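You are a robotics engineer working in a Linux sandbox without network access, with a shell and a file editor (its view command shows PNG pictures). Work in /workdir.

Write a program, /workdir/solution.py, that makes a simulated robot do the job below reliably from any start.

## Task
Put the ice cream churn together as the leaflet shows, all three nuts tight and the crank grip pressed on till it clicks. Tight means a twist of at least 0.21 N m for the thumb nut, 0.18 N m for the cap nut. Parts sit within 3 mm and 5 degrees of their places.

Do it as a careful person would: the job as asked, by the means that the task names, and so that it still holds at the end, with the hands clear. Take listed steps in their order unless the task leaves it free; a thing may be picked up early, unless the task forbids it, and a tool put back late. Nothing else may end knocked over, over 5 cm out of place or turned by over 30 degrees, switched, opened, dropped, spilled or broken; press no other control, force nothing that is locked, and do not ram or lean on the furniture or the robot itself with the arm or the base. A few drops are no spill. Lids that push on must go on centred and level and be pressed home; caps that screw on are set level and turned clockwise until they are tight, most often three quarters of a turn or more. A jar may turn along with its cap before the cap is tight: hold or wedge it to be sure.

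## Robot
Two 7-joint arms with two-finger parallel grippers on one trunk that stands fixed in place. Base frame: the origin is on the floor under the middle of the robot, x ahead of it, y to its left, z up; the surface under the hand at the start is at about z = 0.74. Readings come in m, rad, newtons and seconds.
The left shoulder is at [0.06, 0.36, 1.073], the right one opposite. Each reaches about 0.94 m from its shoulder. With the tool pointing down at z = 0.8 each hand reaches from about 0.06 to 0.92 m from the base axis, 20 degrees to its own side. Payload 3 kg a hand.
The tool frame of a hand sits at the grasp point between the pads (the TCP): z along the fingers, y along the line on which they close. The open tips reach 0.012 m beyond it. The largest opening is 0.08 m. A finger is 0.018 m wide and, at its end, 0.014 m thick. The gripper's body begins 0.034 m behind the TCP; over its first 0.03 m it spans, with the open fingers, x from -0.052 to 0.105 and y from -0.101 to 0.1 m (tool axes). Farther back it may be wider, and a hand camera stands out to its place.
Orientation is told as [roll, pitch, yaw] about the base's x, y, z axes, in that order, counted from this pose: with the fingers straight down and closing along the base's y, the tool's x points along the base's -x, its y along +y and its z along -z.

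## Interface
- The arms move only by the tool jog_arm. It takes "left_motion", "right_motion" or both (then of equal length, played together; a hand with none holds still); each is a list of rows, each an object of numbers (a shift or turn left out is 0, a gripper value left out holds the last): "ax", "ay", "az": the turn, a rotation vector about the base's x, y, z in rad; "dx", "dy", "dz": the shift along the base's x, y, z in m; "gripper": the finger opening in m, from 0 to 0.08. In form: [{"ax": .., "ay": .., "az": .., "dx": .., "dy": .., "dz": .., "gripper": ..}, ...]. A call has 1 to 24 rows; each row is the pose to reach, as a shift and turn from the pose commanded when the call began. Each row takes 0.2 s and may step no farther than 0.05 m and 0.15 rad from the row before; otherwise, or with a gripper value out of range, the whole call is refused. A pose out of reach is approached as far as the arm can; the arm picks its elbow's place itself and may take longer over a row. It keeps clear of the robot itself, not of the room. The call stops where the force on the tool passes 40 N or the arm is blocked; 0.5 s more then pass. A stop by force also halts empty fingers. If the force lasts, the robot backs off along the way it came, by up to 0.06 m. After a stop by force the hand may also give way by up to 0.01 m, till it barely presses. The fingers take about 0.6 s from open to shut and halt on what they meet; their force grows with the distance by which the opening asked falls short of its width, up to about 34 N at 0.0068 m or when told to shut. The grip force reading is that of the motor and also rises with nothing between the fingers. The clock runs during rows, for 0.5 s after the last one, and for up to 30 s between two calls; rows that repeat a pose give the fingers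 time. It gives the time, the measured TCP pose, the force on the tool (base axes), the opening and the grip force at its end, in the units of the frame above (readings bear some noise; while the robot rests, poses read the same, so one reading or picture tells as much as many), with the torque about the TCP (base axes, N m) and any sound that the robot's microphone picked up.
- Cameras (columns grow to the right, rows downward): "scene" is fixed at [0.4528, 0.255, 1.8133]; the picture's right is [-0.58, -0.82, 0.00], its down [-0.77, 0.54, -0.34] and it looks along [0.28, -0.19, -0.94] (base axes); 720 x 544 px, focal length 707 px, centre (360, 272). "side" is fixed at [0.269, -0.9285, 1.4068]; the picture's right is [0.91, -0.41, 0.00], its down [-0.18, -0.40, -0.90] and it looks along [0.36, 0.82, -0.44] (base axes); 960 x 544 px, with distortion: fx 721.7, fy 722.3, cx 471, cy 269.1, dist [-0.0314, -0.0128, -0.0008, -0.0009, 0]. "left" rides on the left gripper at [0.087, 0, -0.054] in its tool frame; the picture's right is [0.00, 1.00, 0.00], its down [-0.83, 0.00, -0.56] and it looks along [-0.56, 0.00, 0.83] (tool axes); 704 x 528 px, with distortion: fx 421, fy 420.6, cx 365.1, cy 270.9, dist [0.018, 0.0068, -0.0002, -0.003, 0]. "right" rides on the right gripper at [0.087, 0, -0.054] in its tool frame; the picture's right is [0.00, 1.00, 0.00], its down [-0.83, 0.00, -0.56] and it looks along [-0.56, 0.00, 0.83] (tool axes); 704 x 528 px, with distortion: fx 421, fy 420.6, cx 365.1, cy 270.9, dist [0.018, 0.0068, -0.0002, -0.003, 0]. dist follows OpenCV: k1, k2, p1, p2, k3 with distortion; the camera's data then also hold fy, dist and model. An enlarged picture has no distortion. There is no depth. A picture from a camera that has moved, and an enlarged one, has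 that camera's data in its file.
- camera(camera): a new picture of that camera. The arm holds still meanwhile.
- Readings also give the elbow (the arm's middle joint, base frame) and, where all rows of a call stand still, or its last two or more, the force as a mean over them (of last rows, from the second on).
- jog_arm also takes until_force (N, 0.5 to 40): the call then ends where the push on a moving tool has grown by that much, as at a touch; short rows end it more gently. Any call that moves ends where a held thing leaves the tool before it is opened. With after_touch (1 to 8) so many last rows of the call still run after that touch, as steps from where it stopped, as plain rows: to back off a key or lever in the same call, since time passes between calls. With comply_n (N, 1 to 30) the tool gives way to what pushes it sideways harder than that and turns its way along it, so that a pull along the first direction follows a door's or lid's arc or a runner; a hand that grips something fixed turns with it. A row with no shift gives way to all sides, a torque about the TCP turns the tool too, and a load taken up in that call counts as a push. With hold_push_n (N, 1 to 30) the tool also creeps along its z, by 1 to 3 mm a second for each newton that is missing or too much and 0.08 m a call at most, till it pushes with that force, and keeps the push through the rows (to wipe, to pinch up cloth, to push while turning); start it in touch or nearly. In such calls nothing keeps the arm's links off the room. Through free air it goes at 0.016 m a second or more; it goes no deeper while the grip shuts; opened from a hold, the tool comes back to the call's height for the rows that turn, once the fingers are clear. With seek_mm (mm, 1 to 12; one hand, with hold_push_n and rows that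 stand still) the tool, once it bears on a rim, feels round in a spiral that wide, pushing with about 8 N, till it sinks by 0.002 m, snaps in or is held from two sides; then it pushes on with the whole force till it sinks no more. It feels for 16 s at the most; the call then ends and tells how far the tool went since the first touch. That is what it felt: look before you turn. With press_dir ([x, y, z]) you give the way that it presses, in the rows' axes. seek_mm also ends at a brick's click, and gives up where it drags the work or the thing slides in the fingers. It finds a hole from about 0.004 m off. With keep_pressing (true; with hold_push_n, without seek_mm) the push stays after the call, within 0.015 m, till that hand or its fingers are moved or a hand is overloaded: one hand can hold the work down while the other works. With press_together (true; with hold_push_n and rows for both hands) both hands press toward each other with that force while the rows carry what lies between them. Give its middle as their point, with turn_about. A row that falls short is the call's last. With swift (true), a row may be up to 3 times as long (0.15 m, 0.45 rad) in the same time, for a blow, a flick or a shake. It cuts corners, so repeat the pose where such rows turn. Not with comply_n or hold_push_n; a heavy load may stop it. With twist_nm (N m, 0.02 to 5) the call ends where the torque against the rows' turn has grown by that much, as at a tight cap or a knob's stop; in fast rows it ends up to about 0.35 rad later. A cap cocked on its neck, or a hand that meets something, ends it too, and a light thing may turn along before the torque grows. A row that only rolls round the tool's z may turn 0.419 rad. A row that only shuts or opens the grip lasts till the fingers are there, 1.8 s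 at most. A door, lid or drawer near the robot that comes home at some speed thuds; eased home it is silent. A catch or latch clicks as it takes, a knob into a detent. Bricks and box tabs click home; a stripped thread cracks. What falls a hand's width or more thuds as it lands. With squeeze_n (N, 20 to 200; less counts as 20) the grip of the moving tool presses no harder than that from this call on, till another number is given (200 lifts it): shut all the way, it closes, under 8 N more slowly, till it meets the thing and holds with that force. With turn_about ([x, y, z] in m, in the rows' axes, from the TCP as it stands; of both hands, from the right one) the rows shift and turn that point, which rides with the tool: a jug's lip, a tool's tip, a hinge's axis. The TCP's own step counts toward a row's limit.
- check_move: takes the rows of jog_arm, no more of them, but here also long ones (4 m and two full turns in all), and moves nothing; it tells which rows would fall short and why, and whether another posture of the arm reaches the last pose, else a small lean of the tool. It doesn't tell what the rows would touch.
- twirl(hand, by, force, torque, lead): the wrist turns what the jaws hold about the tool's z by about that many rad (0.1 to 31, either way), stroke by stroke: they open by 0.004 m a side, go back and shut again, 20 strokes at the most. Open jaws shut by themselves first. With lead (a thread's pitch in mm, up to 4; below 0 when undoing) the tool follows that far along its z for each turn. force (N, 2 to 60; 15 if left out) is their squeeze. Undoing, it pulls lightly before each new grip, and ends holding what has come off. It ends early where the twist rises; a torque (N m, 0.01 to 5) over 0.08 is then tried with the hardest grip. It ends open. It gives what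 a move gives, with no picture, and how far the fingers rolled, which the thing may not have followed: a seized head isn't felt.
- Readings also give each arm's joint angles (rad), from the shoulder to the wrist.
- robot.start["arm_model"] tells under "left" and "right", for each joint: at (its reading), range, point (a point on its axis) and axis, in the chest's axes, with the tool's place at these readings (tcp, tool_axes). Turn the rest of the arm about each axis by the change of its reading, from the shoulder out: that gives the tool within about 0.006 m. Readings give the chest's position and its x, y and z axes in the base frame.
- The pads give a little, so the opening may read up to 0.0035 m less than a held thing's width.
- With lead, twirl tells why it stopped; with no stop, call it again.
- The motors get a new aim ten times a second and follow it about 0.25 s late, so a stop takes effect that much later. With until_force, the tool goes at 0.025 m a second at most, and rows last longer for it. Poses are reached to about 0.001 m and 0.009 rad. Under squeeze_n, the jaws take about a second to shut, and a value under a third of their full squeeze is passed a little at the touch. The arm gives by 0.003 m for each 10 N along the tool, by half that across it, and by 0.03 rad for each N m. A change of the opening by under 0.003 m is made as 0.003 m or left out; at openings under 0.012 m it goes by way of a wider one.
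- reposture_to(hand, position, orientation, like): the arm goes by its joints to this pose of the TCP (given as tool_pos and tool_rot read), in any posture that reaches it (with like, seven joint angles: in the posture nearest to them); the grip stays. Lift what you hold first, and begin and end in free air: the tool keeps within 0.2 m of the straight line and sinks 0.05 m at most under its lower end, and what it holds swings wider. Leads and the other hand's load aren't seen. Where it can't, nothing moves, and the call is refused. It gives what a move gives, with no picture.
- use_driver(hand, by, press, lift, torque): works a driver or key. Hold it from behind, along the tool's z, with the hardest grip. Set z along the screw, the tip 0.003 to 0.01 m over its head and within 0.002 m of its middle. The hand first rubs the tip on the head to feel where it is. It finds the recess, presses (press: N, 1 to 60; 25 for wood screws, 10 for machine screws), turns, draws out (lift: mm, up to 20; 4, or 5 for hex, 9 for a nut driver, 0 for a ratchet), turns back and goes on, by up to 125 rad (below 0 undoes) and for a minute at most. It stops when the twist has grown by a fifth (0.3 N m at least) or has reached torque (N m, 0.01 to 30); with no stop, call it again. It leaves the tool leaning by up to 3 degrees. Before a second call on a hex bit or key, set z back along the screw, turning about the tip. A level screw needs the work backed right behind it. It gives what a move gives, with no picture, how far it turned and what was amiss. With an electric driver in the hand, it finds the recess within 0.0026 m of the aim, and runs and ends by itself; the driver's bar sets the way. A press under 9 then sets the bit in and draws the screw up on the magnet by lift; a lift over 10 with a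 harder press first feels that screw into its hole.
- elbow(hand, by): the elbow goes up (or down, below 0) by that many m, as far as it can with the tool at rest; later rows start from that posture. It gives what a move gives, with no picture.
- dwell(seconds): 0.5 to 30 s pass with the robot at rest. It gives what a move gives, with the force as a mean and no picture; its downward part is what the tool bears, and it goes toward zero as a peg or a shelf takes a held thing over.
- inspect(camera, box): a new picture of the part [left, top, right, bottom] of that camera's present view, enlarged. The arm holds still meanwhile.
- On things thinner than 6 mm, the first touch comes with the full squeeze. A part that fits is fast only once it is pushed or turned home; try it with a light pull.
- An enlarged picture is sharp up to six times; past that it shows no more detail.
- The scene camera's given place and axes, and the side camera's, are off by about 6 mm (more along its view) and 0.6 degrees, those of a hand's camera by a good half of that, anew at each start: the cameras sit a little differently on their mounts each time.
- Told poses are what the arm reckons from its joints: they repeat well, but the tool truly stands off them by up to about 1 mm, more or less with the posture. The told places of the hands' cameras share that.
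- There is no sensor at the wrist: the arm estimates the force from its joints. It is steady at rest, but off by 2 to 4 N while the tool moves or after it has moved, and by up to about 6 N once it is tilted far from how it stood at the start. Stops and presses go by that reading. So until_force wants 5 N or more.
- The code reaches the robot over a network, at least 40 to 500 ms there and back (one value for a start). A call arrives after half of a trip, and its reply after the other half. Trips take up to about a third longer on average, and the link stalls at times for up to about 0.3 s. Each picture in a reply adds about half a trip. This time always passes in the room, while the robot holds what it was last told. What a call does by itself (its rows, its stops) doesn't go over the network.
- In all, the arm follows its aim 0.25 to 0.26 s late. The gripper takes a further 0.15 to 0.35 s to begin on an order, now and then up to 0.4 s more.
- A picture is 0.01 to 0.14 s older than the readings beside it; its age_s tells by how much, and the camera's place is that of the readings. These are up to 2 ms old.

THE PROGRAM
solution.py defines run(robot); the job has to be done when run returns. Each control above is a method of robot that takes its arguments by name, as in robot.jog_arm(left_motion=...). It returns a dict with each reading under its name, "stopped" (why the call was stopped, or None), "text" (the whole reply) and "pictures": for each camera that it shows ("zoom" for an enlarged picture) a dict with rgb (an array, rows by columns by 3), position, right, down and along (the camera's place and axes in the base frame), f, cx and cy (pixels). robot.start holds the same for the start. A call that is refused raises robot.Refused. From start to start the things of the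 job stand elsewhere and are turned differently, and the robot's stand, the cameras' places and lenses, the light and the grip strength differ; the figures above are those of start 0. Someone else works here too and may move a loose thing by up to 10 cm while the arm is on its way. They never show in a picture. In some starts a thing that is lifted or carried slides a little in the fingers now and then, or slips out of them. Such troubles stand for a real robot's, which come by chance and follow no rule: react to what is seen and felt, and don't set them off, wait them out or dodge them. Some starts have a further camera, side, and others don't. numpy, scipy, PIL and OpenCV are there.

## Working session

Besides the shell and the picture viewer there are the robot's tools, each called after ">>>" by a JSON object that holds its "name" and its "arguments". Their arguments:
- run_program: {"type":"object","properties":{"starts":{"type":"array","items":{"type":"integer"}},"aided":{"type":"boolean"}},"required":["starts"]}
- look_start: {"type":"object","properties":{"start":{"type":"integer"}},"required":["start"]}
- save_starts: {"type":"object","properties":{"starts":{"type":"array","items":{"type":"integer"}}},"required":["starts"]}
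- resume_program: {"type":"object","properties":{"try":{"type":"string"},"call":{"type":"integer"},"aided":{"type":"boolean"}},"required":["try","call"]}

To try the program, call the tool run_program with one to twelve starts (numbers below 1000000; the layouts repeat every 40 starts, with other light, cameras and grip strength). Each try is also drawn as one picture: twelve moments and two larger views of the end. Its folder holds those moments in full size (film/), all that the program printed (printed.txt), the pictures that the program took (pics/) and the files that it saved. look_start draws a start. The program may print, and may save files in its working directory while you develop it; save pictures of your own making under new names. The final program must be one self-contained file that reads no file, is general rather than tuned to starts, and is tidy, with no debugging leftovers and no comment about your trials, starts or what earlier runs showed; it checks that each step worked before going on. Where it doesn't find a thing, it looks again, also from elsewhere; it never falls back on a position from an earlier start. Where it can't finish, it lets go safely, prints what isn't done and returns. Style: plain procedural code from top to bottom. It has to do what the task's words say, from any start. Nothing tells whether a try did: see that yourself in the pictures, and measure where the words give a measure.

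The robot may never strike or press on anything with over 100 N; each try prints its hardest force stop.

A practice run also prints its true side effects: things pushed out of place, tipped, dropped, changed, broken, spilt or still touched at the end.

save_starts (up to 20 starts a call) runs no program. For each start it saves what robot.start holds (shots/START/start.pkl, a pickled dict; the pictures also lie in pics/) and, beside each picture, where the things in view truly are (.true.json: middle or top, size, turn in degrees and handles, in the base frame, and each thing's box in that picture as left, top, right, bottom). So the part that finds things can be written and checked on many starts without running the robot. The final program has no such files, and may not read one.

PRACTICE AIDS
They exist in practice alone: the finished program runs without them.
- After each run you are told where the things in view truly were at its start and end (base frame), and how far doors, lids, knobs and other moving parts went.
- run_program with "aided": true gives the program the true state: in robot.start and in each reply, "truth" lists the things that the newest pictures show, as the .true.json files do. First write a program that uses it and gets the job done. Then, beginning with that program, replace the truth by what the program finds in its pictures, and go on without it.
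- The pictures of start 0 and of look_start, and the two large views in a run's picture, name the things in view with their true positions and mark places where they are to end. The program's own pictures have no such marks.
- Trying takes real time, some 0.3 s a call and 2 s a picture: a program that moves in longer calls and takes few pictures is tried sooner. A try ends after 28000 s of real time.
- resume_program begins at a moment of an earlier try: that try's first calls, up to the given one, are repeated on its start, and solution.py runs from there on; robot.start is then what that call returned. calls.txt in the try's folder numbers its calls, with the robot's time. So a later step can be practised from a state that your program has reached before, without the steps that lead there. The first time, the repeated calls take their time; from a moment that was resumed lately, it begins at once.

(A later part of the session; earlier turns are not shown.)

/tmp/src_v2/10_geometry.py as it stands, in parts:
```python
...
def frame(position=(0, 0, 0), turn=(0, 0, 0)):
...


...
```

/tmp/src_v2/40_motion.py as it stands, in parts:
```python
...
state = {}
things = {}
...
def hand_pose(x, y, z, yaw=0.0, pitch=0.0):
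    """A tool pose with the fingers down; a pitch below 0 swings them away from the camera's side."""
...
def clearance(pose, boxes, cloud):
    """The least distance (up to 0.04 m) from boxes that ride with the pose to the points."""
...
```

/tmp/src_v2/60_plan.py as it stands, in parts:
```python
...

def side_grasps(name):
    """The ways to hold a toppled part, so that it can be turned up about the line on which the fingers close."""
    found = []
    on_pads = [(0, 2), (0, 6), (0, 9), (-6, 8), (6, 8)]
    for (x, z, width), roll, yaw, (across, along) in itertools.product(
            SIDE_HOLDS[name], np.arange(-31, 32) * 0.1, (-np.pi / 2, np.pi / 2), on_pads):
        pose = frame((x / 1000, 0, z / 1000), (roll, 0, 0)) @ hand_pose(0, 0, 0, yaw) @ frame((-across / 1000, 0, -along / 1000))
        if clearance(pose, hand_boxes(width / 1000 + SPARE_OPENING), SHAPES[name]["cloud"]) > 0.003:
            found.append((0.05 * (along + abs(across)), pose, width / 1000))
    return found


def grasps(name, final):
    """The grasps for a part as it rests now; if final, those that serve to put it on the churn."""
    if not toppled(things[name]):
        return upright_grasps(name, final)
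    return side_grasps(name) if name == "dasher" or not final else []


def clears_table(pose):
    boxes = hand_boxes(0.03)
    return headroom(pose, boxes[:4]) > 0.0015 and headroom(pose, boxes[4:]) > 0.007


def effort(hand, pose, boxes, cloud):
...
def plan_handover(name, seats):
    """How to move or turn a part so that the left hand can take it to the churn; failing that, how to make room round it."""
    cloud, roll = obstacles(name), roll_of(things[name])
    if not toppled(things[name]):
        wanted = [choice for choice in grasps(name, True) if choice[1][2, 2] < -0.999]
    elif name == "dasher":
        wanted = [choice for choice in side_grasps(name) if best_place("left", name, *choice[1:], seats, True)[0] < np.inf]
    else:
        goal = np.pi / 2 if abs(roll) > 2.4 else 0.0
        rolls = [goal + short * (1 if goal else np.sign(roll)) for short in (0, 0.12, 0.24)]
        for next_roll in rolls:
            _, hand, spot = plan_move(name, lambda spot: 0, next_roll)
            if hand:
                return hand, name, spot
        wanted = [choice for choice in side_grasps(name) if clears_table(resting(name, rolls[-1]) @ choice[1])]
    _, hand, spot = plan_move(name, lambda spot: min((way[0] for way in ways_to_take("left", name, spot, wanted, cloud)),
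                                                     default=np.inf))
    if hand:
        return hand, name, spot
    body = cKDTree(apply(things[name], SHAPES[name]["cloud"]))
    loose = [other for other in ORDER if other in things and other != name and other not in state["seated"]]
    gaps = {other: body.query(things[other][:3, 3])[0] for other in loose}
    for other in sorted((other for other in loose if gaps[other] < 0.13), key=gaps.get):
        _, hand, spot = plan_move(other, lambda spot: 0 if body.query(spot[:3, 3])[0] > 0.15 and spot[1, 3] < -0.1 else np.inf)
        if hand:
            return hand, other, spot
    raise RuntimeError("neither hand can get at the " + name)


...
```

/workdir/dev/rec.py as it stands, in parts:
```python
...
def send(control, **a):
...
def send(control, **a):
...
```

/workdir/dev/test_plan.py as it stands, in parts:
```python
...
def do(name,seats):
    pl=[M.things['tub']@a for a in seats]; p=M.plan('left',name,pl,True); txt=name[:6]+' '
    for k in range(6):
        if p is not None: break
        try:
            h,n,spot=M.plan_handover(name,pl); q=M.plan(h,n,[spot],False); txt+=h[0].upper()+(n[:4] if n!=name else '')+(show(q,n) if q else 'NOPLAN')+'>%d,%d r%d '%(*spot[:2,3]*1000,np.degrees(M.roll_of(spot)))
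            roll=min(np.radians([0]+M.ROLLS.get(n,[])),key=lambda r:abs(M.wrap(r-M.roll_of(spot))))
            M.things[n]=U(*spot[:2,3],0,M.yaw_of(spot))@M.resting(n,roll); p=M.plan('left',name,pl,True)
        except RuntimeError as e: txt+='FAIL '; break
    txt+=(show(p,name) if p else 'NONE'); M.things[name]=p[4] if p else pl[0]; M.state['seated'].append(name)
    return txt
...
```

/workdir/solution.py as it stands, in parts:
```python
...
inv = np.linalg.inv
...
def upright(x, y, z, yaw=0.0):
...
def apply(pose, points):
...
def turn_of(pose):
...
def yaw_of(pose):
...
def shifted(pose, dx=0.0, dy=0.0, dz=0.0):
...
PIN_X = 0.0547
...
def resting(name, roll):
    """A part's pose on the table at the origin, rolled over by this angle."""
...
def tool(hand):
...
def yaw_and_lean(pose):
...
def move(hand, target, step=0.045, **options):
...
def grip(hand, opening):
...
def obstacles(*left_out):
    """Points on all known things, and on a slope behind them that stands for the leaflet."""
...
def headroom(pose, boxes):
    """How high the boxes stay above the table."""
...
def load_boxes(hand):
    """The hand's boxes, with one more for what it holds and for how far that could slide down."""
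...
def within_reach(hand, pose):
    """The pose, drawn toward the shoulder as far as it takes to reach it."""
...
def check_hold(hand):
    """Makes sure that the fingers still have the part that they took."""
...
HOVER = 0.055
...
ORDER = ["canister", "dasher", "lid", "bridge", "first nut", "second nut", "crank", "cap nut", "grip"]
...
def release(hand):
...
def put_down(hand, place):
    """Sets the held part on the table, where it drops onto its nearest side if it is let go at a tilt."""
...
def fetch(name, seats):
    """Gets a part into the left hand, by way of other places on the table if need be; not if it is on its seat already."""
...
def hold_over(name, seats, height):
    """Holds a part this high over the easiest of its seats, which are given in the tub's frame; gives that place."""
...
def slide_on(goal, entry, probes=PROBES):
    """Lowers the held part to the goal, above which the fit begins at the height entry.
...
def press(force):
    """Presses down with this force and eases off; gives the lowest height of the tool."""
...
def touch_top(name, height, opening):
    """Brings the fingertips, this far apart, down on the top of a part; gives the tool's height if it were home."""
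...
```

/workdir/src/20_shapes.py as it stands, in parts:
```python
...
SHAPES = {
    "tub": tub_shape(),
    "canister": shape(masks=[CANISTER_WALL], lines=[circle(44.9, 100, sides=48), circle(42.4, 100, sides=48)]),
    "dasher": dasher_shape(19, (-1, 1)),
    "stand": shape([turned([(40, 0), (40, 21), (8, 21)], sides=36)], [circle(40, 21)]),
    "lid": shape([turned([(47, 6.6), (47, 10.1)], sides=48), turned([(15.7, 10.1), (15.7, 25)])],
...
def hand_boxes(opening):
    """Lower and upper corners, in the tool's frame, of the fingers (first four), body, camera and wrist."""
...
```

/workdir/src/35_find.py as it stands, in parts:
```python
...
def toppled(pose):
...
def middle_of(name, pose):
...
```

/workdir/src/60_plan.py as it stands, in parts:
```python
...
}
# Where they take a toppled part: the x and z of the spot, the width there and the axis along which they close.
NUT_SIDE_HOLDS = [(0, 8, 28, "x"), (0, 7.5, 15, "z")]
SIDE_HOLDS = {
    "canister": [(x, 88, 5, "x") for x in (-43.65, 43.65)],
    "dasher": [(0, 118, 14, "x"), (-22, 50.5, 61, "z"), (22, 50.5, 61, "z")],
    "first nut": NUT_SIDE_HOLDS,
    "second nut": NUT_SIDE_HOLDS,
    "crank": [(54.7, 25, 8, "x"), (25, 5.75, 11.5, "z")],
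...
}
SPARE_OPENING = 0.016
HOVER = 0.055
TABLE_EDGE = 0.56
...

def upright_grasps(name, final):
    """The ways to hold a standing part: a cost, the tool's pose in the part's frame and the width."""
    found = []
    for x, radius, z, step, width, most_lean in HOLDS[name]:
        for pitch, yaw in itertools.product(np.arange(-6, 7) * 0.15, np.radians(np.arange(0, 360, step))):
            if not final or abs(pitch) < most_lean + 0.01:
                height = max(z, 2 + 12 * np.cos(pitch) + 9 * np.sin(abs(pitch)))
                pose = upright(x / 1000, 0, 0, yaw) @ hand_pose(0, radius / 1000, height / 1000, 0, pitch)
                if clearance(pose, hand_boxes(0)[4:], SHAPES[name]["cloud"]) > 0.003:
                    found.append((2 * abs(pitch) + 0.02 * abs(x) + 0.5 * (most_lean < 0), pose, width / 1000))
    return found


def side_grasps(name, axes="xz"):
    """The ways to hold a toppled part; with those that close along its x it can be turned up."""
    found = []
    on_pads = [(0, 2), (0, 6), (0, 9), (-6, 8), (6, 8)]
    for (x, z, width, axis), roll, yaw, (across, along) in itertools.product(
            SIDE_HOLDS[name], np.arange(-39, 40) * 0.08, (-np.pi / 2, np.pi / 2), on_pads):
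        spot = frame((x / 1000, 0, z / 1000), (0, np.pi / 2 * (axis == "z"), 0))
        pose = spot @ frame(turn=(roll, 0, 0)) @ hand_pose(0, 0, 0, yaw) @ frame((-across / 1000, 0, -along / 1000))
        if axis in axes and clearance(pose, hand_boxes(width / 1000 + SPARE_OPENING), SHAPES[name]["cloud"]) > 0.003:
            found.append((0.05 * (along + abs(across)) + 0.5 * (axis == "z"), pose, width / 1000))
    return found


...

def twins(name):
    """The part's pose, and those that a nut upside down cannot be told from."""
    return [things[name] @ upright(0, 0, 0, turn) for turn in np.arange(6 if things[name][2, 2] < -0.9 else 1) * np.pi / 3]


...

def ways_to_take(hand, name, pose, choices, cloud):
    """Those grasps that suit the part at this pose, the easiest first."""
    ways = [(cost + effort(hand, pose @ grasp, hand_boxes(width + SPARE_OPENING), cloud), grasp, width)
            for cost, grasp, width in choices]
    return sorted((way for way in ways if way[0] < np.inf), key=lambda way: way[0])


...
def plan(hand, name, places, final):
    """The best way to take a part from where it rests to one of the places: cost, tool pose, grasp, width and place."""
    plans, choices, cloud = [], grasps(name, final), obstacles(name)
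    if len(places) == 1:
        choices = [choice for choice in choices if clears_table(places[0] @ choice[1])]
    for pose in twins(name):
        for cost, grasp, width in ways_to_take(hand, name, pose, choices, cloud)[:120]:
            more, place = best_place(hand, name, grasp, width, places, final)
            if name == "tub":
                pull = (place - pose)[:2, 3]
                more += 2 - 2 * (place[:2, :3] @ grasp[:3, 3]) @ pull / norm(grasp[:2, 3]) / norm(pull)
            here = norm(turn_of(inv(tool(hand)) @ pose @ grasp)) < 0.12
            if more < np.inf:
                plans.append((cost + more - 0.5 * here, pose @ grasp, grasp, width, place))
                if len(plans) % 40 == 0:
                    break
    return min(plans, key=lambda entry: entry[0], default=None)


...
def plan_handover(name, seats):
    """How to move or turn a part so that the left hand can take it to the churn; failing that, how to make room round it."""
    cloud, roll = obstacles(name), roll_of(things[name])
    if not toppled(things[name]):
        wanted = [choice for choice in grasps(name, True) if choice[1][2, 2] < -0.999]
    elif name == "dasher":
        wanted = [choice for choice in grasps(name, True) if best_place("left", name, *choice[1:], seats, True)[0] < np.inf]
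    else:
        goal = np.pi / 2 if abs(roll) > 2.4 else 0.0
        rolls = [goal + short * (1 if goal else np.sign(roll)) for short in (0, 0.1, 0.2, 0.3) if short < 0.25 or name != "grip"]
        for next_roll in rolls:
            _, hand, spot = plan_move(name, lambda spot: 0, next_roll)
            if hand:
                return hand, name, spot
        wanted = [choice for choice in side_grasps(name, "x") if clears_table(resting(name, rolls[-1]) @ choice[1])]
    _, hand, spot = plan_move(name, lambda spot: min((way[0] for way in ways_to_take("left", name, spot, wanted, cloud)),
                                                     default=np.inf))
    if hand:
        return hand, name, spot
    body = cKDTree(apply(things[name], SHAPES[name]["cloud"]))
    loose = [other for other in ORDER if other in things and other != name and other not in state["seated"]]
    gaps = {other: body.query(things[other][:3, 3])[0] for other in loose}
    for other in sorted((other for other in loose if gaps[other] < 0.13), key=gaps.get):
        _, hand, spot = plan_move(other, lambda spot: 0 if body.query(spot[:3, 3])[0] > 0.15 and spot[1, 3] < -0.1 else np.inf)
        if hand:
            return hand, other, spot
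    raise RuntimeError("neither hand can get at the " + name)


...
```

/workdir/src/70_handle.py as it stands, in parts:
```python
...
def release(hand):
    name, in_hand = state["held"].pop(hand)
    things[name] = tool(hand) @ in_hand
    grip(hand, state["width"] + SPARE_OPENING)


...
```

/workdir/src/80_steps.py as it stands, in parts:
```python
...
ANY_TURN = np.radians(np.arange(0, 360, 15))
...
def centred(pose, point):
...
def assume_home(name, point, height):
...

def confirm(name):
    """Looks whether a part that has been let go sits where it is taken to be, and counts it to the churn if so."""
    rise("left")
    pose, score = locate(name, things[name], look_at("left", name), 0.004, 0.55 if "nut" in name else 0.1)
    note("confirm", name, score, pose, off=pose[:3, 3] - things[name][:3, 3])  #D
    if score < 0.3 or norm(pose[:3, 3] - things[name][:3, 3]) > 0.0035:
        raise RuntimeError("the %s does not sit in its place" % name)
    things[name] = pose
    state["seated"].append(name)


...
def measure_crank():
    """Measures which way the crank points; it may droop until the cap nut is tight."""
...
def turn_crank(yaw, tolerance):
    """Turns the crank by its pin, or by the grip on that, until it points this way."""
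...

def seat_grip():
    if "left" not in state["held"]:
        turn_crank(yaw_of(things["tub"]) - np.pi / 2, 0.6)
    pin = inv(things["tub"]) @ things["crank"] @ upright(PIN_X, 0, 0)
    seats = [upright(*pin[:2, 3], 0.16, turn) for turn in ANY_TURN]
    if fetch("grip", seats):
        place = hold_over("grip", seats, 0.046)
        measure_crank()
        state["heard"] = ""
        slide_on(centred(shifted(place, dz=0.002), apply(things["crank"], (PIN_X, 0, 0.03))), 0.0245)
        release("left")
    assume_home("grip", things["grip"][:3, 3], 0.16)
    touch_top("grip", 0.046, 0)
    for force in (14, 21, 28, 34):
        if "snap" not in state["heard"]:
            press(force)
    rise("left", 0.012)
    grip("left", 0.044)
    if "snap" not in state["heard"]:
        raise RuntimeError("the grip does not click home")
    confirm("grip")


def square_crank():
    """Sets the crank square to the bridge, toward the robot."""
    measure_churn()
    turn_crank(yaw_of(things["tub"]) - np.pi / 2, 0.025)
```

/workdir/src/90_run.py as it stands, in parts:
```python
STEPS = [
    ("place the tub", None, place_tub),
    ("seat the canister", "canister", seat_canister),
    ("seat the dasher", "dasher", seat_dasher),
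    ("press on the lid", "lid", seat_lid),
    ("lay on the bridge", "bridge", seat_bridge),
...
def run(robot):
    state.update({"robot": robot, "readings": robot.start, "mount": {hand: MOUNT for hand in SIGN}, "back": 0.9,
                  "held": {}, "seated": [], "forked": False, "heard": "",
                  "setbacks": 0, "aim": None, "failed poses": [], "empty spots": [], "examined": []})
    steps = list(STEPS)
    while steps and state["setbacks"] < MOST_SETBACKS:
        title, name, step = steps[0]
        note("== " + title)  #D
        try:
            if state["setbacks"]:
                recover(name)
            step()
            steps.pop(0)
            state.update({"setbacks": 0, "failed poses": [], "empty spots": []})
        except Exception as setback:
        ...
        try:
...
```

```bash
cd /workdir && cat > dev/ed.py <<'E'
def sub(f,a,b,n=1):
    s=open('/workdir/src/'+f).read(); assert s.count(a)>=1,(f,a); assert n==0 or s.count(a)==n,(f,a,s.count(a)); open('/workdir/src/'+f,'w').write(s.replace(a,b))
def cut(f,a,b,new):
    s=open('/workdir/src/'+f).read(); i=s.index(a); j=s.index(b,i) if b else len(s); open('/workdir/src/'+f,'w').write(s[:i]+new+s[j:])
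E
python3 - <<'E'
import sys; sys.path.insert(0,'dev')
from ed import *
sub('60_plan.py','choices, cloud)[:120]:','choices, cloud):')
sub('60_plan.py','''# Where they take a toppled part: the x and z of the spot, the width there and the axis along which they close.
''','''# Where they take a toppled part: the x and z of the spot, the width there and the axis along which they close.
''')
sub('60_plan.py','''"dasher": [(0, 118, 14, "x"), (-22''','''"dasher": [(0, 118, 14, "x"), (0, 98, 14, "x"), (0, 7, 10, "x"), (-22''')
cut('60_plan.py','def side_grasps','def twins','''def side_grasps(name):
    """The ways to hold a toppled part. A lying canister is wider than the jaws, but they can straddle its top."""
    found = []
    on_pads = [(0, 2), (0, 6), (0, 9), (-6, 8), (6, 8)]
    for (x, z, width, axis), roll, yaw, (across, along) in itertools.product(
            SIDE_HOLDS[name], np.arange(-39, 40) * 0.08, (-np.pi / 2, np.pi / 2), on_pads):
        spot = frame((x / 1000, 0, z / 1000), (0, np.pi / 2 * (axis == "z"), 0))
        pose = spot @ frame(turn=(roll, 0, 0)) @ hand_pose(0, 0, 0, yaw) @ frame((-across / 1000, 0, -along / 1000))
        if clearance(pose, hand_boxes(opening_for(width / 1000)), SHAPES[name]["cloud"]) > 0.003:
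            found.append((0.05 * (along + abs(across)) + 0.5 * (axis == "z"), pose, width / 1000))
    if name == "canister":
        for roll, yaw in itertools.product((-np.pi / 2, np.pi / 2), repeat=2):
            found.append((2.0, frame((0, 0, 0.046), (roll, 0, 0)) @ hand_pose(0, 0, 0.0325, yaw), 0.078))
    return found


def grasps(name, final):
    """The grasps for a part as it rests now; if final, those that serve to put it on the churn."""
    if not toppled(things[name]):
        return upright_grasps(name, final)
    return [choice for choice in side_grasps(name) if not final or name == "dasher" and choice[1][2, 3] > 0.11]


''')
sub('60_plan.py','''def upright_grasps''','''def opening_for(width):
    return min(width + 0.016, 0.08)


def upright_grasps''')
sub('60_plan.py','SPARE_OPENING = 0.016\n','')
sub('60_plan.py','width + SPARE_OPENING','opening_for(width)',0)
sub('70_handle.py','state["width"] + SPARE_OPENING','opening_for(state["width"])',0)
sub('70_handle.py','width + SPARE_OPENING','opening_for(width)',0)
sub('60_plan.py','side_grasps(name, "x") if clears_table','side_grasps(name) if clears_table')
E
grep -n SPARE src/*.py; cd dev; (timeout 570 sh -c "python3 test_mc.py dasher 14 2" > /tmp/a.txt 2>&1 & timeout 570 sh -c "python3 test_mc.py canister 14 3"> /tmp/b.txt 2>&1; wait); cat /tmp/a.txt /tmp/b.txt | cut -c1-170
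```

```text
20 788,271 y72 r90 64s dasher L1.5(l0.05)>624,232 r89 L1.1(l0.21)>624,212 r89 L1.1(l0.21)>624,212 r89 L1.1(l0.21)>624,212 r89 L1.1(l0.21)>624,212 r89 L1.1(l0.21)>624,212 
6 719,376 y-178 r90 2s dasher 2.6(l0.45)
10 801,413 y66 r90 12s dasher L0.8(l0.21)>748,363 r89 2.6(l0.45)
22 690,380 y40 r90 10s dasher L0.6(l0.13)>639,496 r89 2.7(l0.45)
6 742,309 y150 r90 8s dasher FAIL NONE
4 723,313 y111 r90 60s dasher L1.1(l0.03)>663,252 r89 L1.0(l0.21)>663,252 r89 L1.0(l0.21)>663,252 r89 L1.0(l0.21)>663,252 r89 L1.0(l0.21)>663,252 r89 L1.0(l0.21)>663,252 
8 860,448 y-67 r90 1s dasher 4.1(l0.45)
17 846,287 y-70 r90 5s dasher FAIL NONE
20 772,319 y135 r90 12s dasher L1.1(l0.21)>673,263 r89 1.7(l0.85)
23 703,260 y100 r90 11s dasher L0.8(l0.11)>665,412 r89 1.5(l0.85)
7 692,430 y-41 r90 1s dasher 2.3(l0.85)
19 713,394 y100 r90 10s dasher L0.9(l0.21)>746,418 r89 1.7(l0.85)
12 644,300 y-169 r90 1s dasher 1.9(l0.85)
8 740,349 y-42 r90 10s dasher L1.1(l0.21)>795,389 r89 1.7(l0.85)
dasher 10 of 14
19 563,369 y-150 r90 12s canist L2.2(l0.00)>650,270 r89 L0.6(l0.93)>660,300 r0 -0.3(l0.00)
0 664,319 y-94 r-90 15s canist L2.4(l0.00)>647,291 r-89 L0.7(l0.93)>660,300 r0 -0.2(l0.00)
18 630,355 y-109 r-90 12s canist L2.2(l0.00)>668,449 r-89 L0.5(l0.93)>660,420 r0 -0.3(l0.00)
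20 636,400 y107 r90 3s canist L1.6(l0.77)>660,380 r0 -0.3(l0.00)
3 606,398 y169 r90 4s canist L0.5(l0.93)>660,300 r0 -0.2(l0.00)
4 586,301 y134 r-90 4s canist L0.6(l0.93)>660,300 r0 -0.3(l0.00)
6 622,369 y74 r90 12s canist L2.2(l0.00)>664,489 r89 L0.5(l0.93)>660,540 r0 -0.3(l0.00)
14 597,361 y-114 r-90 12s canist L2.2(l0.00)>672,468 r-89 L0.5(l0.93)>680,520 r0 -0.4(l0.00)
5 568,242 y-43 r90 4s canist L0.5(l0.93)>660,280 r0 -0.3(l0.00)
19 711,359 y172 r90 4s canist L0.8(l0.85)>700,320 r0 0.1(l0.00)
2 570,395 y-46 r90 4s canist L0.6(l0.93)>660,420 r0 -0.3(l0.00)
3 579,384 y-139 r90 11s canist L2.1(l0.00)>660,390 r89 L0.6(l0.93)>660,300 r0 -0.3(l0.00)
6 592,364 y74 r90 3s canist L2.1(l0.77)>660,380 r0 -0.2(l0.00)
6 667,382 y-135 r-90 14s canist L2.3(l0.00)>646,371 r-89 L0.7(l0.93)>660,320 r0 -0.2(l0.00)
canister 14 of 14
```

```bash
cd /workdir && python3 - <<'E'
import sys; sys.path.insert(0,'dev')
from ed import *
s=open('dev/test_plan.py').read()
s=s.replace("M.things[n]=U(*spot[:2,3],0,M.yaw_of(spot))@M.resting(n,roll);","rest=U(0,0,0,M.yaw_of(spot))@M.resting(n,roll); M.things[n]=M.shifted(rest,*(M.middle_of(n,spot)-M.middle_of(n,rest))[:2]);")
open('dev/test_plan.py','w').write(s)
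cut('80_steps.py','def seat_grip','def square_crank','''def press_grip():
    if "left" not in state["held"]:
        turn_crank(yaw_of(things["tub"]) - np.pi / 2, 0.6)
    pin = inv(things["tub"]) @ things["crank"] @ upright(PIN_X, 0, 0)
    seats = [upright(*pin[:2, 3], 0.16, turn) for turn in ANY_TURN]
    if fetch("grip", seats):
        place = hold_over("grip", seats, 0.046)
        measure_crank()
        state["heard"] = ""
        slide_on(centred(shifted(place, dz=0.002), apply(things["crank"], (PIN_X, 0, 0.03))), 0.0245)
        release("left")
    assume_home("grip", things["grip"][:3, 3], 0.16)
    touch_top("grip", 0.046, 0)
    for force in (14, 21, 28, 34):
        if "snap" not in state["heard"]:
            press(force)
    state["clicked"] = "snap" in state["heard"]
    rise("left", 0.012)
    grip("left", 0.044)


def seat_grip():
    if not state["clicked"]:
        press_grip()
    if not state["clicked"]:
        raise RuntimeError("the grip does not click home")
    rise("left", 0.03)
    measure_crank()
    things["grip"] = things["crank"] @ upright(PIN_X, 0, 0.0105)
    confirm("grip", 0.001)


''')
sub('80_steps.py','''def confirm(name):
    """Looks whether a part that has been let go sits where it is taken to be, and counts it to the churn if so."""
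    rise("left")''','''def confirm(name, height=HOVER):
    """Looks whether a part that has been let go sits where it is taken to be, and counts it to the churn if so."""
    rise("left", height)''')
sub('90_run.py','"forked": False, "heard": "",','"forked": False, "clicked": False, "heard": "",')
E
cat > dev/fast.py <<'E'
def screw_down(name, height):
    if 'left' in state['held']: release("left")
def fork_crank(): pass
_confirm=confirm
def confirm(name,*a):
    if 'nut' in name: rise('left'); state['seated'].append(name)
    else: _confirm(name,*a)
def _only_fetch_grip():
    seats=[upright(0,-.0547,0.16,turn) for turn in ANY_TURN]
    if fetch("grip",seats): hold_over("grip",seats,.046); put_down("left",state["spot"])
    state["seated"].append("grip")
STEPS[-2:]=[("fetch the grip","grip",_only_fetch_grip)]
E
cat > dev/forced.py <<'E'
# forced drops: each listed part is let fall once, tilted, after it has been lifted
_rise=rise; _todo=None
def rise(hand,height=HOVER):
    global _todo,_rng
    if _todo is None:
        _rng=np.random.default_rng(int(state["robot"].start["pictures"]["left"]["f"]*1000)+SEED)
        _todo={"first nut","second nut","crank","cap nut","grip"}|({"canister"} if _rng.random()<.45 else set())|({"dasher"} if _rng.random()<.6 else set())
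    _rise(hand,height)
    name=state["held"].get(hand,[None])[0]
    if name in _todo and height==HOVER:
        _todo.discard(name); p=tool(hand); a=_rng.uniform(-1.8,1.8)+np.pi/2
        up={"canister":0,"dasher":0}.get(name,_rng.uniform(0,.04)); tilt={"canister":.75,"dasher":.2,"cap nut":.8}.get(name,.55)
        T=frame(p[:3,3]+(0,0,up),tilt*np.array([np.cos(a),np.sin(a),0]))@frame(turn=turn_of(p))
        if name=="dasher": T=shifted(T,dx=-.05)
        for k in range(8):
            if clearance(T,hand_boxes(.06),obstacles(name))>.02 and headroom(T,load_boxes(hand)[:-1])>.01: break
            T=shifted(T,dz=.015)
        move(hand,within_reach(hand,T)); grip(hand,.06); send("dwell",seconds=1.5)
        move(hand,within_reach(hand,hand_pose(*tool(hand)[:2,3],max(tool(hand)[2,3],.95),yaw_and_lean(tool(hand))[0]))); grip(hand,0)
        print("  FORCED",name); check_hold(hand)
SEED=0
# go on with the next step after a failure
_STEPS=list(STEPS)
def _guard(title,name,step):
    def f():
        if state["setbacks"]>=4 and name in ORDER[4:]:
            print("  GAVE UP",name); things.pop(name,None)
            for h in list(state["held"]): put_down(h,state["spot"])
            if name=="crank": things["crank"]=upright(0,0,0); del STEPS[:]; raise SystemExit
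            return
        step()
    return title,name,f
STEPS[:]=[_guard(*s) for s in _STEPS]
E
sed -i 's/else cat src\/\*.py dev\/rec.py $1 > solution.py/else cat src\/*.py dev\/rec.py "$@" > solution.py/' dev/mk; sed -i 's/; del STEPS\[:\]; raise SystemExit/; raise RuntimeError("no crank")/' dev/forced.py; dev/mk dev/fast.py dev/forced.py
```

```text
1790 solution.py
```

>>> {"name": "run_program", "arguments": {"starts": [2,3,7,12,13,16,17,21], "aided": true}}

```text
start 2: the program ran to its end; ended at 719 s after 383 calls; force stops 0; side effects: none; picture: runs/026_start2/film.png
truly, at the start (base frame, m): churn tub middle [0.763, 0.146, 0.821], turned -92.0 degrees; churn canister middle [0.612, 0.369, 0.79], turned -80.0 degrees; dasher middle [0.755, 0.318, 0.82], turned -98.0 degrees; canister lid middle [0.756, 0.498, 0.753], turned -105.0 degrees; churn bridge middle [0.716, -0.014, 0.746], turned -1.0 degrees; churn crank middle [0.818, -0.101, 0.758], turned -96.0 degrees; thumb nut middle [0.578, -0.064, 0.747], turned -103.0 degrees; thumb nut middle [0.687, -0.139, 0.747], turned -87.0 degrees; cap nut middle [0.754, -0.109, 0.75], turned -101.0 degrees; crank grip middle [0.814, -0.204, 0.763], turned -95.0 degrees; dasher stand middle [0.755, 0.318, 0.751], turned -98.0 degrees
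truly, at the end (base frame, m): churn tub middle [0.763, 0.146, 0.821], turned -92.0 degrees; churn canister middle [0.763, 0.146, 0.804], turned -156.0 degrees; dasher middle [0.763, 0.146, 0.834], turned -91.0 degrees; canister lid middle [0.763, 0.146, 0.859], turned -167.0 degrees; churn bridge middle [0.764, 0.146, 0.882], turned -92.0 degrees; churn crank middle [0.926, -0.179, 0.753], turned 178.0 degrees; thumb nut middle [0.76, 0.05, 0.901], turned -87.0 degrees; thumb nut middle [0.766, 0.242, 0.901], turned -87.0 degrees; cap nut middle [0.754, -0.109, 0.75], turned -101.0 degrees; crank grip middle [0.73, -0.213, 0.752], turned -119.0 degrees; dasher stand middle [0.755, 0.318, 0.751], turned -98.0 degrees; jar lid middle [0.676, -0.705, 0.76], turned -90.0 degrees
 the crank: no crank
Not done: put on the crank; tighten the cap nut; fetch the grip
                                                                                                                                                                                                                                                                                                                                                                                                                                                                                                                                                                                                                                                                                                                                                                                                                                                                                                                                                                                                                                                                                                                                                                                                                                                
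END 6 seated

start 3: the program ran to its end; ended at 479 s after 230 calls; force stops 0; side effects: ch nut on the floor; picture: runs/026_start3/film.png
truly, at the start (base frame, m): churn tub middle [0.757, 0.17, 0.821], turned -89.0 degrees; churn canister middle [0.615, 0.374, 0.79], turned -83.0 degrees; dasher middle [0.745, 0.352, 0.82], turned -97.0 degrees; canister lid middle [0.77, 0.502, 0.753], turned -125.0 degrees; churn bridge middle [0.753, -0.041, 0.746], turned -6.0 degrees; churn crank middle [0.872, -0.132, 0.758], turned -111.0 degrees; thumb nut middle [0.735, 0.023, 0.747], turned -90.0 degrees; thumb nut middle [0.628, -0.129, 0.747], turned -124.0 degrees; cap nut middle [0.686, -0.127, 0.75], turned -81.0 degrees; crank grip middle [0.689, -0.186, 0.763], turned -76.0 degrees; dasher stand middle [0.745, 0.352, 0.751], turned -97.0 degrees
truly, at the end (base frame, m): churn tub middle [0.757, 0.17, 0.821], turned -89.0 degrees; churn canister middle [0.757, 0.17, 0.804], turned -158.0 degrees; dasher middle [0.757, 0.171, 0.834], turned -90.0 degrees; canister lid middle [0.758, 0.17, 0.859], turned 175.0 degrees; churn bridge middle [0.818, -0.039, 0.746], turned -6.0 degrees; churn crank middle [0.777, -0.134, 0.753], turned -147.0 degrees; thumb nut middle [0.747, 0.004, 0.747], turned -132.0 degrees; thumb nut middle [-0.27, 1.245, 0.014], turned 40.0 degrees; cap nut middle [0.732, -0.102, 0.75], turned -10.0 degrees; crank grip middle [0.689, -0.186, 0.763], turned -76.0 degrees; dasher stand middle [0.745, 0.352, 0.751], turned -97.0 degrees; jar lid middle [0.676, -0.705, 0.76], turned -90.0 degrees
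 tighten the second thumb nut; put on the crank; tighten the cap nut; fetch the grip
                                                                                                                                                                                                                                                                                                                                                                                                                                                                                                                                                                                                                                                                                                                                                                                                                                                                                                                                                                                                                                                                                                                                                                                                                                                
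END 3 seated

start 7: the program ran to its end; ended at 1148 s after 576 calls; force stops 0; side effects: none; picture: runs/026_start7/film.png
truly, at the start (base frame, m): churn tub middle [0.731, 0.159, 0.821], turned -95.0 degrees; churn canister middle [0.623, 0.358, 0.79], turned -91.0 degrees; dasher middle [0.738, 0.351, 0.82], turned -82.0 degrees; canister lid middle [0.802, 0.481, 0.753], turned -76.0 degrees; churn bridge middle [0.693, -0.028, 0.746], turned 5.0 degrees; churn crank middle [0.888, -0.067, 0.758], turned -111.0 degrees; thumb nut middle [0.601, -0.085, 0.747], turned -96.0 degrees; thumb nut middle [0.66, -0.137, 0.747], turned -91.0 degrees; cap nut middle [0.719, -0.104, 0.75], turned -101.0 degrees; crank grip middle [0.851, -0.206, 0.763], turned -69.0 degrees; dasher stand middle [0.738, 0.351, 0.751], turned -82.0 degrees
truly, at the end (base frame, m): churn tub middle [0.731, 0.159, 0.821], turned -95.0 degrees; churn canister middle [0.731, 0.158, 0.804], turned -170.0 degrees; dasher middle [0.73, 0.159, 0.834], turned -71.0 degrees; canister lid middle [0.731, 0.158, 0.859], turned -140.0 degrees; churn bridge middle [0.731, 0.159, 0.882], turned 85.0 degrees; churn crank middle [0.703, 0.15, 0.905], turned -161.0 degrees; thumb nut middle [0.722, 0.064, 0.901], turned 10.0 degrees; thumb nut middle [0.739, 0.255, 0.901], turned -22.0 degrees; cap nut middle [0.73, 0.158, 0.917], turned 25.0 degrees; crank grip middle [0.678, -0.1, 0.763], turned 71.0 degrees; dasher stand middle [0.738, 0.351, 0.751], turned -82.0 degrees; jar lid middle [0.676, -0.705, 0.76], turned -90.0 degrees
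off=(-0.2 -0.0 0.1) turn=(0.2 2.1 0.1)  ERR(-1.4 0.1 0.4)
The churn is put together.
                                                                                                                                                                                                                                                                                                                                                                                                                                                                                                                                                                                                                                                                                                                                                                                                                                                                                                                                                                                                                                                                                                                                                                                                                                                
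END 9 seated

start 12: the program ran to its end; ended at 869 s after 474 calls; force stops 0; side effects: none; picture: runs/026_start12/film.png
truly, at the start (base frame, m): churn tub middle [0.735, 0.16, 0.821], turned -87.0 degrees; churn canister middle [0.624, 0.347, 0.79], turned -103.0 degrees; dasher middle [0.776, 0.338, 0.82], turned -102.0 degrees; canister lid middle [0.754, 0.47, 0.753], turned -69.0 degrees; churn bridge middle [0.678, -0.051, 0.746], turned -1.0 degrees; churn crank middle [0.799, -0.174, 0.758], turned -93.0 degrees; thumb nut middle [0.607, -0.108, 0.747], turned -92.0 degrees; thumb nut middle [0.636, -0.196, 0.747], turned -74.0 degrees; cap nut middle [0.711, -0.116, 0.75], turned -96.0 degrees; crank grip middle [0.699, -0.185, 0.763], turned -114.0 degrees; dasher stand middle [0.776, 0.338, 0.751], turned -102.0 degrees
truly, at the end (base frame, m): churn tub middle [0.736, 0.16, 0.821], turned -87.0 degrees; churn canister middle [0.736, 0.16, 0.804], turned -176.0 degrees; dasher middle [0.735, 0.16, 0.834], turned -72.0 degrees; canister lid middle [0.736, 0.16, 0.859], turned -127.0 degrees; churn bridge middle [0.736, 0.159, 0.882], turned -87.0 degrees; churn crank middle [0.709, 0.151, 0.906], turned -162.0 degrees; thumb nut middle [0.74, 0.064, 0.901], turned -41.0 degrees; thumb nut middle [0.731, 0.256, 0.901], turned -86.0 degrees; cap nut middle [0.735, 0.159, 0.917], turned -102.0 degrees; crank grip middle [0.722, -0.173, 0.752], turned -73.0 degrees; churn leaflet middle [1.031, 0.032, 0.873], turned -105.0 degrees; dasher stand middle [0.776, 0.338, 0.751], turned -102.0 degrees
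he right arm did not get where it was sent (out of reach)
The churn is put together.
                                                                                                                                                                                                                                                                                                                                                                                                                                                                                                                                                                                                                                                                                                                                                                                                                                                                                                                                                                                                                                                                                                                                                                                                                                                
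END 8 seated

start 13: the program ran to its end; ended at 1577 s after 859 calls; force stops 0; side effects: none; picture: runs/026_start13/film.png
truly, at the start (base frame, m): churn tub middle [0.733, 0.153, 0.821], turned -92.0 degrees; churn canister middle [0.635, 0.35, 0.79], turned -103.0 degrees; dasher middle [0.764, 0.351, 0.82], turned -103.0 degrees; canister lid middle [0.735, 0.508, 0.753], turned -100.0 degrees; churn bridge middle [0.753, -0.002, 0.746], turned 1.0 degrees; churn crank middle [0.784, -0.177, 0.758], turned -86.0 degrees; thumb nut middle [0.631, -0.07, 0.747], turned -71.0 degrees; thumb nut middle [0.576, -0.055, 0.747], turned -57.0 degrees; cap nut middle [0.73, -0.065, 0.75], turned -91.0 degrees; crank grip middle [0.84, -0.154, 0.763], turned -69.0 degrees
truly, at the end (base frame, m): churn tub middle [0.764, 0.173, 0.821], turned -86.0 degrees; churn canister middle [0.764, 0.173, 0.804], turned -175.0 degrees; dasher middle [0.764, 0.173, 0.834], turned -74.0 degrees; canister lid middle [0.764, 0.173, 0.859], turned -158.0 degrees; churn bridge middle [0.764, 0.172, 0.882], turned 94.0 degrees; churn crank middle [0.736, 0.165, 0.905], turned -164.0 degrees; thumb nut middle [0.77, 0.077, 0.901], turned 33.0 degrees; thumb nut middle [0.758, 0.269, 0.901], turned -27.0 degrees; cap nut middle [0.618, 0.002, 0.75], turned 117.0 degrees; crank grip middle [0.68, -0.101, 0.763], turned -45.0 degrees; dasher stand middle [0.764, 0.351, 0.751], turned -103.0 degrees; jar lid middle [0.676, -0.705, 0.76], turned -90.0 degrees
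f=(-0.0 -0.1 0.1) turn=(-2.2 -4.1 0.1)  ERR(0.1 0.3 -0.7)
The churn is put together.
                                                                                                                                                                                                                                                                                                                                                                                                                                                                                                                                                                                                                                                                                                                                                                                                                                                                                                                                                                                                                                                                                                                                                                                                                                                
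END 8 seated

start 16: the program ran to its end; ended at 1383 s after 820 calls; force stops 1, the hardest at 40 N; side effects: none; picture: runs/026_start16/film.png
truly, at the start (base frame, m): churn tub middle [0.772, 0.144, 0.821], turned -81.0 degrees; churn canister middle [0.679, 0.331, 0.79], turned -98.0 degrees; dasher middle [0.796, 0.335, 0.82], turned -80.0 degrees; canister lid middle [0.774, 0.513, 0.753], turned -122.0 degrees; churn bridge middle [0.706, -0.023, 0.746], turned 0.0 degrees; churn crank middle [0.909, -0.122, 0.758], turned -95.0 degrees; thumb nut middle [0.617, -0.076, 0.747], turned -71.0 degrees; thumb nut middle [0.697, -0.226, 0.747], turned -93.0 degrees; cap nut middle [0.807, -0.111, 0.75], turned -59.0 degrees; crank grip middle [0.726, -0.146, 0.763], turned -88.0 degrees; dasher stand middle [0.796, 0.335, 0.751], turned -80.0 degrees
truly, at the end (base frame, m): churn tub middle [0.773, 0.144, 0.821], turned -82.0 degrees; churn canister middle [0.773, 0.143, 0.804], turned -31.0 degrees; dasher middle [0.773, 0.143, 0.834], turned -81.0 degrees; canister lid middle [0.774, 0.143, 0.859], turned 172.0 degrees; churn bridge middle [0.772, 0.144, 0.882], turned -81.0 degrees; churn crank middle [0.895, -0.1, 0.753], turned -126.0 degrees; thumb nut middle [0.758, 0.239, 0.901], turned 159.0 degrees; thumb nut middle [0.699, -0.227, 0.747], turned -94.0 degrees; cap nut middle [0.609, -0.1, 0.75], turned 175.0 degrees; crank grip middle [0.726, -0.146, 0.763], turned -88.0 degrees; dasher stand middle [0.796, 0.335, 0.751], turned -80.0 degrees; jar lid middle [0.676, -0.705, 0.76], turned -90.0 degrees
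 the crank: no crank
Not done: put on the crank; tighten the cap nut; fetch the grip
                                                                                                                                                                                                                                                                                                                                                                                                                                                                                                                                                                                                                                                                                                                                                                                                                                                                                                                                                                                                                                                                                                                                                                                                                                                
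END 5 seated

start 17: the program ran to its end; ended at 786 s after 122 calls; force stops 0; side effects: none; picture: runs/026_start17/film.png
truly, at the start (base frame, m): churn tub middle [0.751, 0.143, 0.821], turned -90.0 degrees; churn canister middle [0.62, 0.322, 0.79], turned -104.0 degrees; dasher middle [0.78, 0.342, 0.82], turned -109.0 degrees; canister lid middle [0.698, 0.481, 0.753], turned -101.0 degrees; churn bridge middle [0.721, -0.021, 0.746], turned 8.0 degrees; churn crank middle [0.796, -0.161, 0.758], turned -76.0 degrees; thumb nut middle [0.643, -0.097, 0.747], turned -102.0 degrees; thumb nut middle [0.618, -0.197, 0.747], turned -107.0 degrees; cap nut middle [0.719, -0.122, 0.75], turned -68.0 degrees; crank grip middle [0.741, -0.229, 0.763], turned -113.0 degrees; dasher stand middle [0.78, 0.342, 0.751], turned -109.0 degrees
truly, at the end (base frame, m): churn tub middle [0.751, 0.143, 0.821], turned -90.0 degrees; churn canister middle [0.751, 0.143, 0.804], turned -179.0 degrees; dasher middle [0.752, 0.156, 0.878], turned -79.0 degrees; canister lid middle [0.698, 0.481, 0.753], turned -101.0 degrees; churn bridge middle [0.721, -0.021, 0.746], turned 8.0 degrees; churn crank middle [0.796, -0.161, 0.758], turned -76.0 degrees; thumb nut middle [0.643, -0.097, 0.747], turned -102.0 degrees; thumb nut middle [0.618, -0.197, 0.747], turned -107.0 degrees; cap nut middle [0.719, -0.122, 0.75], turned -68.0 degrees; crank grip middle [0.741, -0.229, 0.763], turned -113.0 degrees; dasher stand middle [0.78, 0.341, 0.751], turned -109.0 degrees; jar lid middle [0.676, -0.705, 0.76], turned -90.0 degrees
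 tighten the second thumb nut; put on the crank; tighten the cap nut; fetch the grip
                                                                                                                                                                                                                                                                                                                                                                                                                                                                                                                                                                                                                                                                                                                                                                                                                                                                                                                                                                                                                                                                                                                                                                                                                                                
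END 1 seated

start 21: the program did not end by itself; ended at 173 s after 101 calls; force stops 0; side effects: none; picture: runs/026_start21/film.png
truly, at the start (base frame, m): churn tub middle [0.785, 0.145, 0.821], turned -78.0 degrees; churn canister middle [0.606, 0.312, 0.79], turned -82.0 degrees; dasher middle [0.854, 0.357, 0.82], turned -87.0 degrees; canister lid middle [0.707, 0.508, 0.753], turned -80.0 degrees; churn bridge middle [0.749, -0.029, 0.746], turned 10.0 degrees; churn crank middle [0.858, -0.126, 0.758], turned -128.0 degrees; thumb nut middle [0.592, -0.064, 0.747], turned -66.0 degrees; thumb nut middle [0.671, -0.105, 0.747], turned -104.0 degrees; cap nut middle [0.78, -0.13, 0.75], turned -69.0 degrees; crank grip middle [0.691, -0.189, 0.763], turned -74.0 degrees; dasher stand middle [0.854, 0.357, 0.751], turned -87.0 degrees
truly, at the end (base frame, m): churn tub middle [0.763, 0.153, 0.821], turned -84.0 degrees; churn canister middle [0.762, 0.154, 0.804], turned -166.0 degrees; dasher middle [0.762, 0.153, 0.834], turned -84.0 degrees; canister lid middle [0.821, 0.277, 0.753], turned 157.0 degrees; churn bridge middle [0.749, -0.029, 0.746], turned 10.0 degrees; churn crank middle [0.858, -0.126, 0.758], turned -128.0 degrees; thumb nut middle [0.592, -0.064, 0.747], turned -66.0 degrees; thumb nut middle [0.671, -0.105, 0.747], turned -104.0 degrees; cap nut middle [0.78, -0.13, 0.75], turned -69.0 degrees; crank grip middle [0.691, -0.189, 0.763], turned -74.0 degrees; dasher stand middle [0.855, 0.358, 0.751], turned -86.0 degrees; churn leaflet middle [1.052, 0.087, 0.873], turned -90.0 degrees; jar lid middle [0.676, -0.705, 0.76], turned -90.0 degrees
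 -15.7 0.8)  ERR(1.4 -0.7 1.4)
35 t64 track tub 0.56 [763.4 152.5 740.0 y-84.7 t0.0] off=(-0.3 -0.9 0.0)  ERR(0.4 -0.5 0.0) -0.7
42 t83 slide canister [763.8 153.1 755.3 y-84.0 t0.2] short=0.0012 force=(0.0 0.2 -0.9)  ERR(0.8 1.1 -102.7)
45 t86 confirm canister 0.88 [763.4 153.6 754.0 y-84.0 t0.0] off=(-0.3 0.1 0.0)  ERR(1.4 -0.4 0.0)
45 t86 == seat the dasher 
48 t90 close tub 0.56 [763.9 152.8 740.0 y-83.7 t0.0] off=(0.2 -0.7 0.0) all=0.56  ERR(0.9 -0.2 0.0) 0.3
48 t90   near bridge 0.95 [749.8 -28.9 740.0 y9.8 t0.0]  ERR(0.8 0.1 -0.0) -0.2
48 t90   near dasher 0.71 [856.3 357.3 744.0 y93.1 t0.0]  ERR(2.3 0.3 -0.0) 0.1
51 t93 close dasher 0.76 [855.7 356.5 744.0 y93.4 t0.0] off=(-0.6 -0.8 -0.0) all=0.76  ERR(1.7 -0.5 -0.0) 0.4
57 t101 pick dasher 0.0137 [855.7 356.5 744.0 y93.4 t0.0] hand=left cost=-0.0352 lean=0.15 x=0.0000  ERR(1.7 -0.5 -0.0) 0.4
60 t107 held dasher 0.68 [763.6 152.6 873.5 y95.7 t0.2] off=(-0.3 0.1 -0.2) turn=(2.5 1.8 6.6)  ERR(1.6 -0.4 0.5) -0.3
61 t107 track tub 0.48 [763.9 153.1 740.0 y-83.9 t0.0] off=(-0.0 0.2 -0.0)  ERR(0.9 0.1 0.0) 0.1
70 t128 slide dasher [763.9 152.2 758.5 y96.6 t0.1] short=0.0005 force=(-0.1 0.5 0.6)  ERR(1.9 -0.8 -114.5) 0.6
73 t131 shaft dasher 0.68 [763.6 152.9 758.1 y95.8 t0.1] off=(-0.3 0.2 0.1)  ERR(1.6 -0.1 0.1) -0.2
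73 t131 == press on the lid 
76 t134 close tub 0.52 [764.0 153.0 740.0 y-83.7 t0.0] off=(0.1 0.2 0.0) all=0.52  ERR(1.0 0.0 0.0) 0.3
76 t134   near bridge 0.96 [750.0 -28.9 740.0 y9.8 t0.0]  ERR(1.0 0.1 -0.0) -0.2
79 t139 close lid 0.77 [708.7 508.4 740.0 y0.0 t0.0] off=(-1.6 -0.7 0.0) all=0.77  ERR(1.7 0.4 0.0)
85 t148 pick lid 0.0308 [708.7 508.4 740.0 y0.0 t0.0] hand=left cost=-0.38 lean=0.0000 x=0.0000  ERR(1.7 0.4 0.0)
  [stop] 87 stopped in row 14 (left hand): the held thing left the tool; the commanded pose is now the measured one
  [text] 87 heard: thud
Setback while trying to press on the lid: the lid slipped out of the fingers
  EVENT the lid slipped out of the fingers left [744.6 275.3 957.6 y145.1 t0.4] right [470.5 -420.1 1030.0 y-179.9 t0.1] tub [764.0 153.0 740.0 y-83.7 t0.0]
87 t153 == press on the lid 
  EVENT truth lid [0.821, 0.277, 0.753] yaw 157.0 tilt 0 [0.74, 0.765]
91 t159 find lid 0.27 [1000.1 260.1 740.0 y0.0 t0.0] all=0.27  ERR(179.1 -16.9 0.0)
94 t165 calibrate right 0.71 
96 t167 find lid 0.14 [987.5 -99.8 740.0 y-0.0 t0.0] all=0.14  ERR(166.5 -376.8 0.0)
100 t172 close tub 0.56 [763.9 152.8 740.0 y-83.8 t0.0] off=(-0.1 -0.2 0.0) all=0.56  ERR(0.9 -0.2 0.0) 0.2
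```

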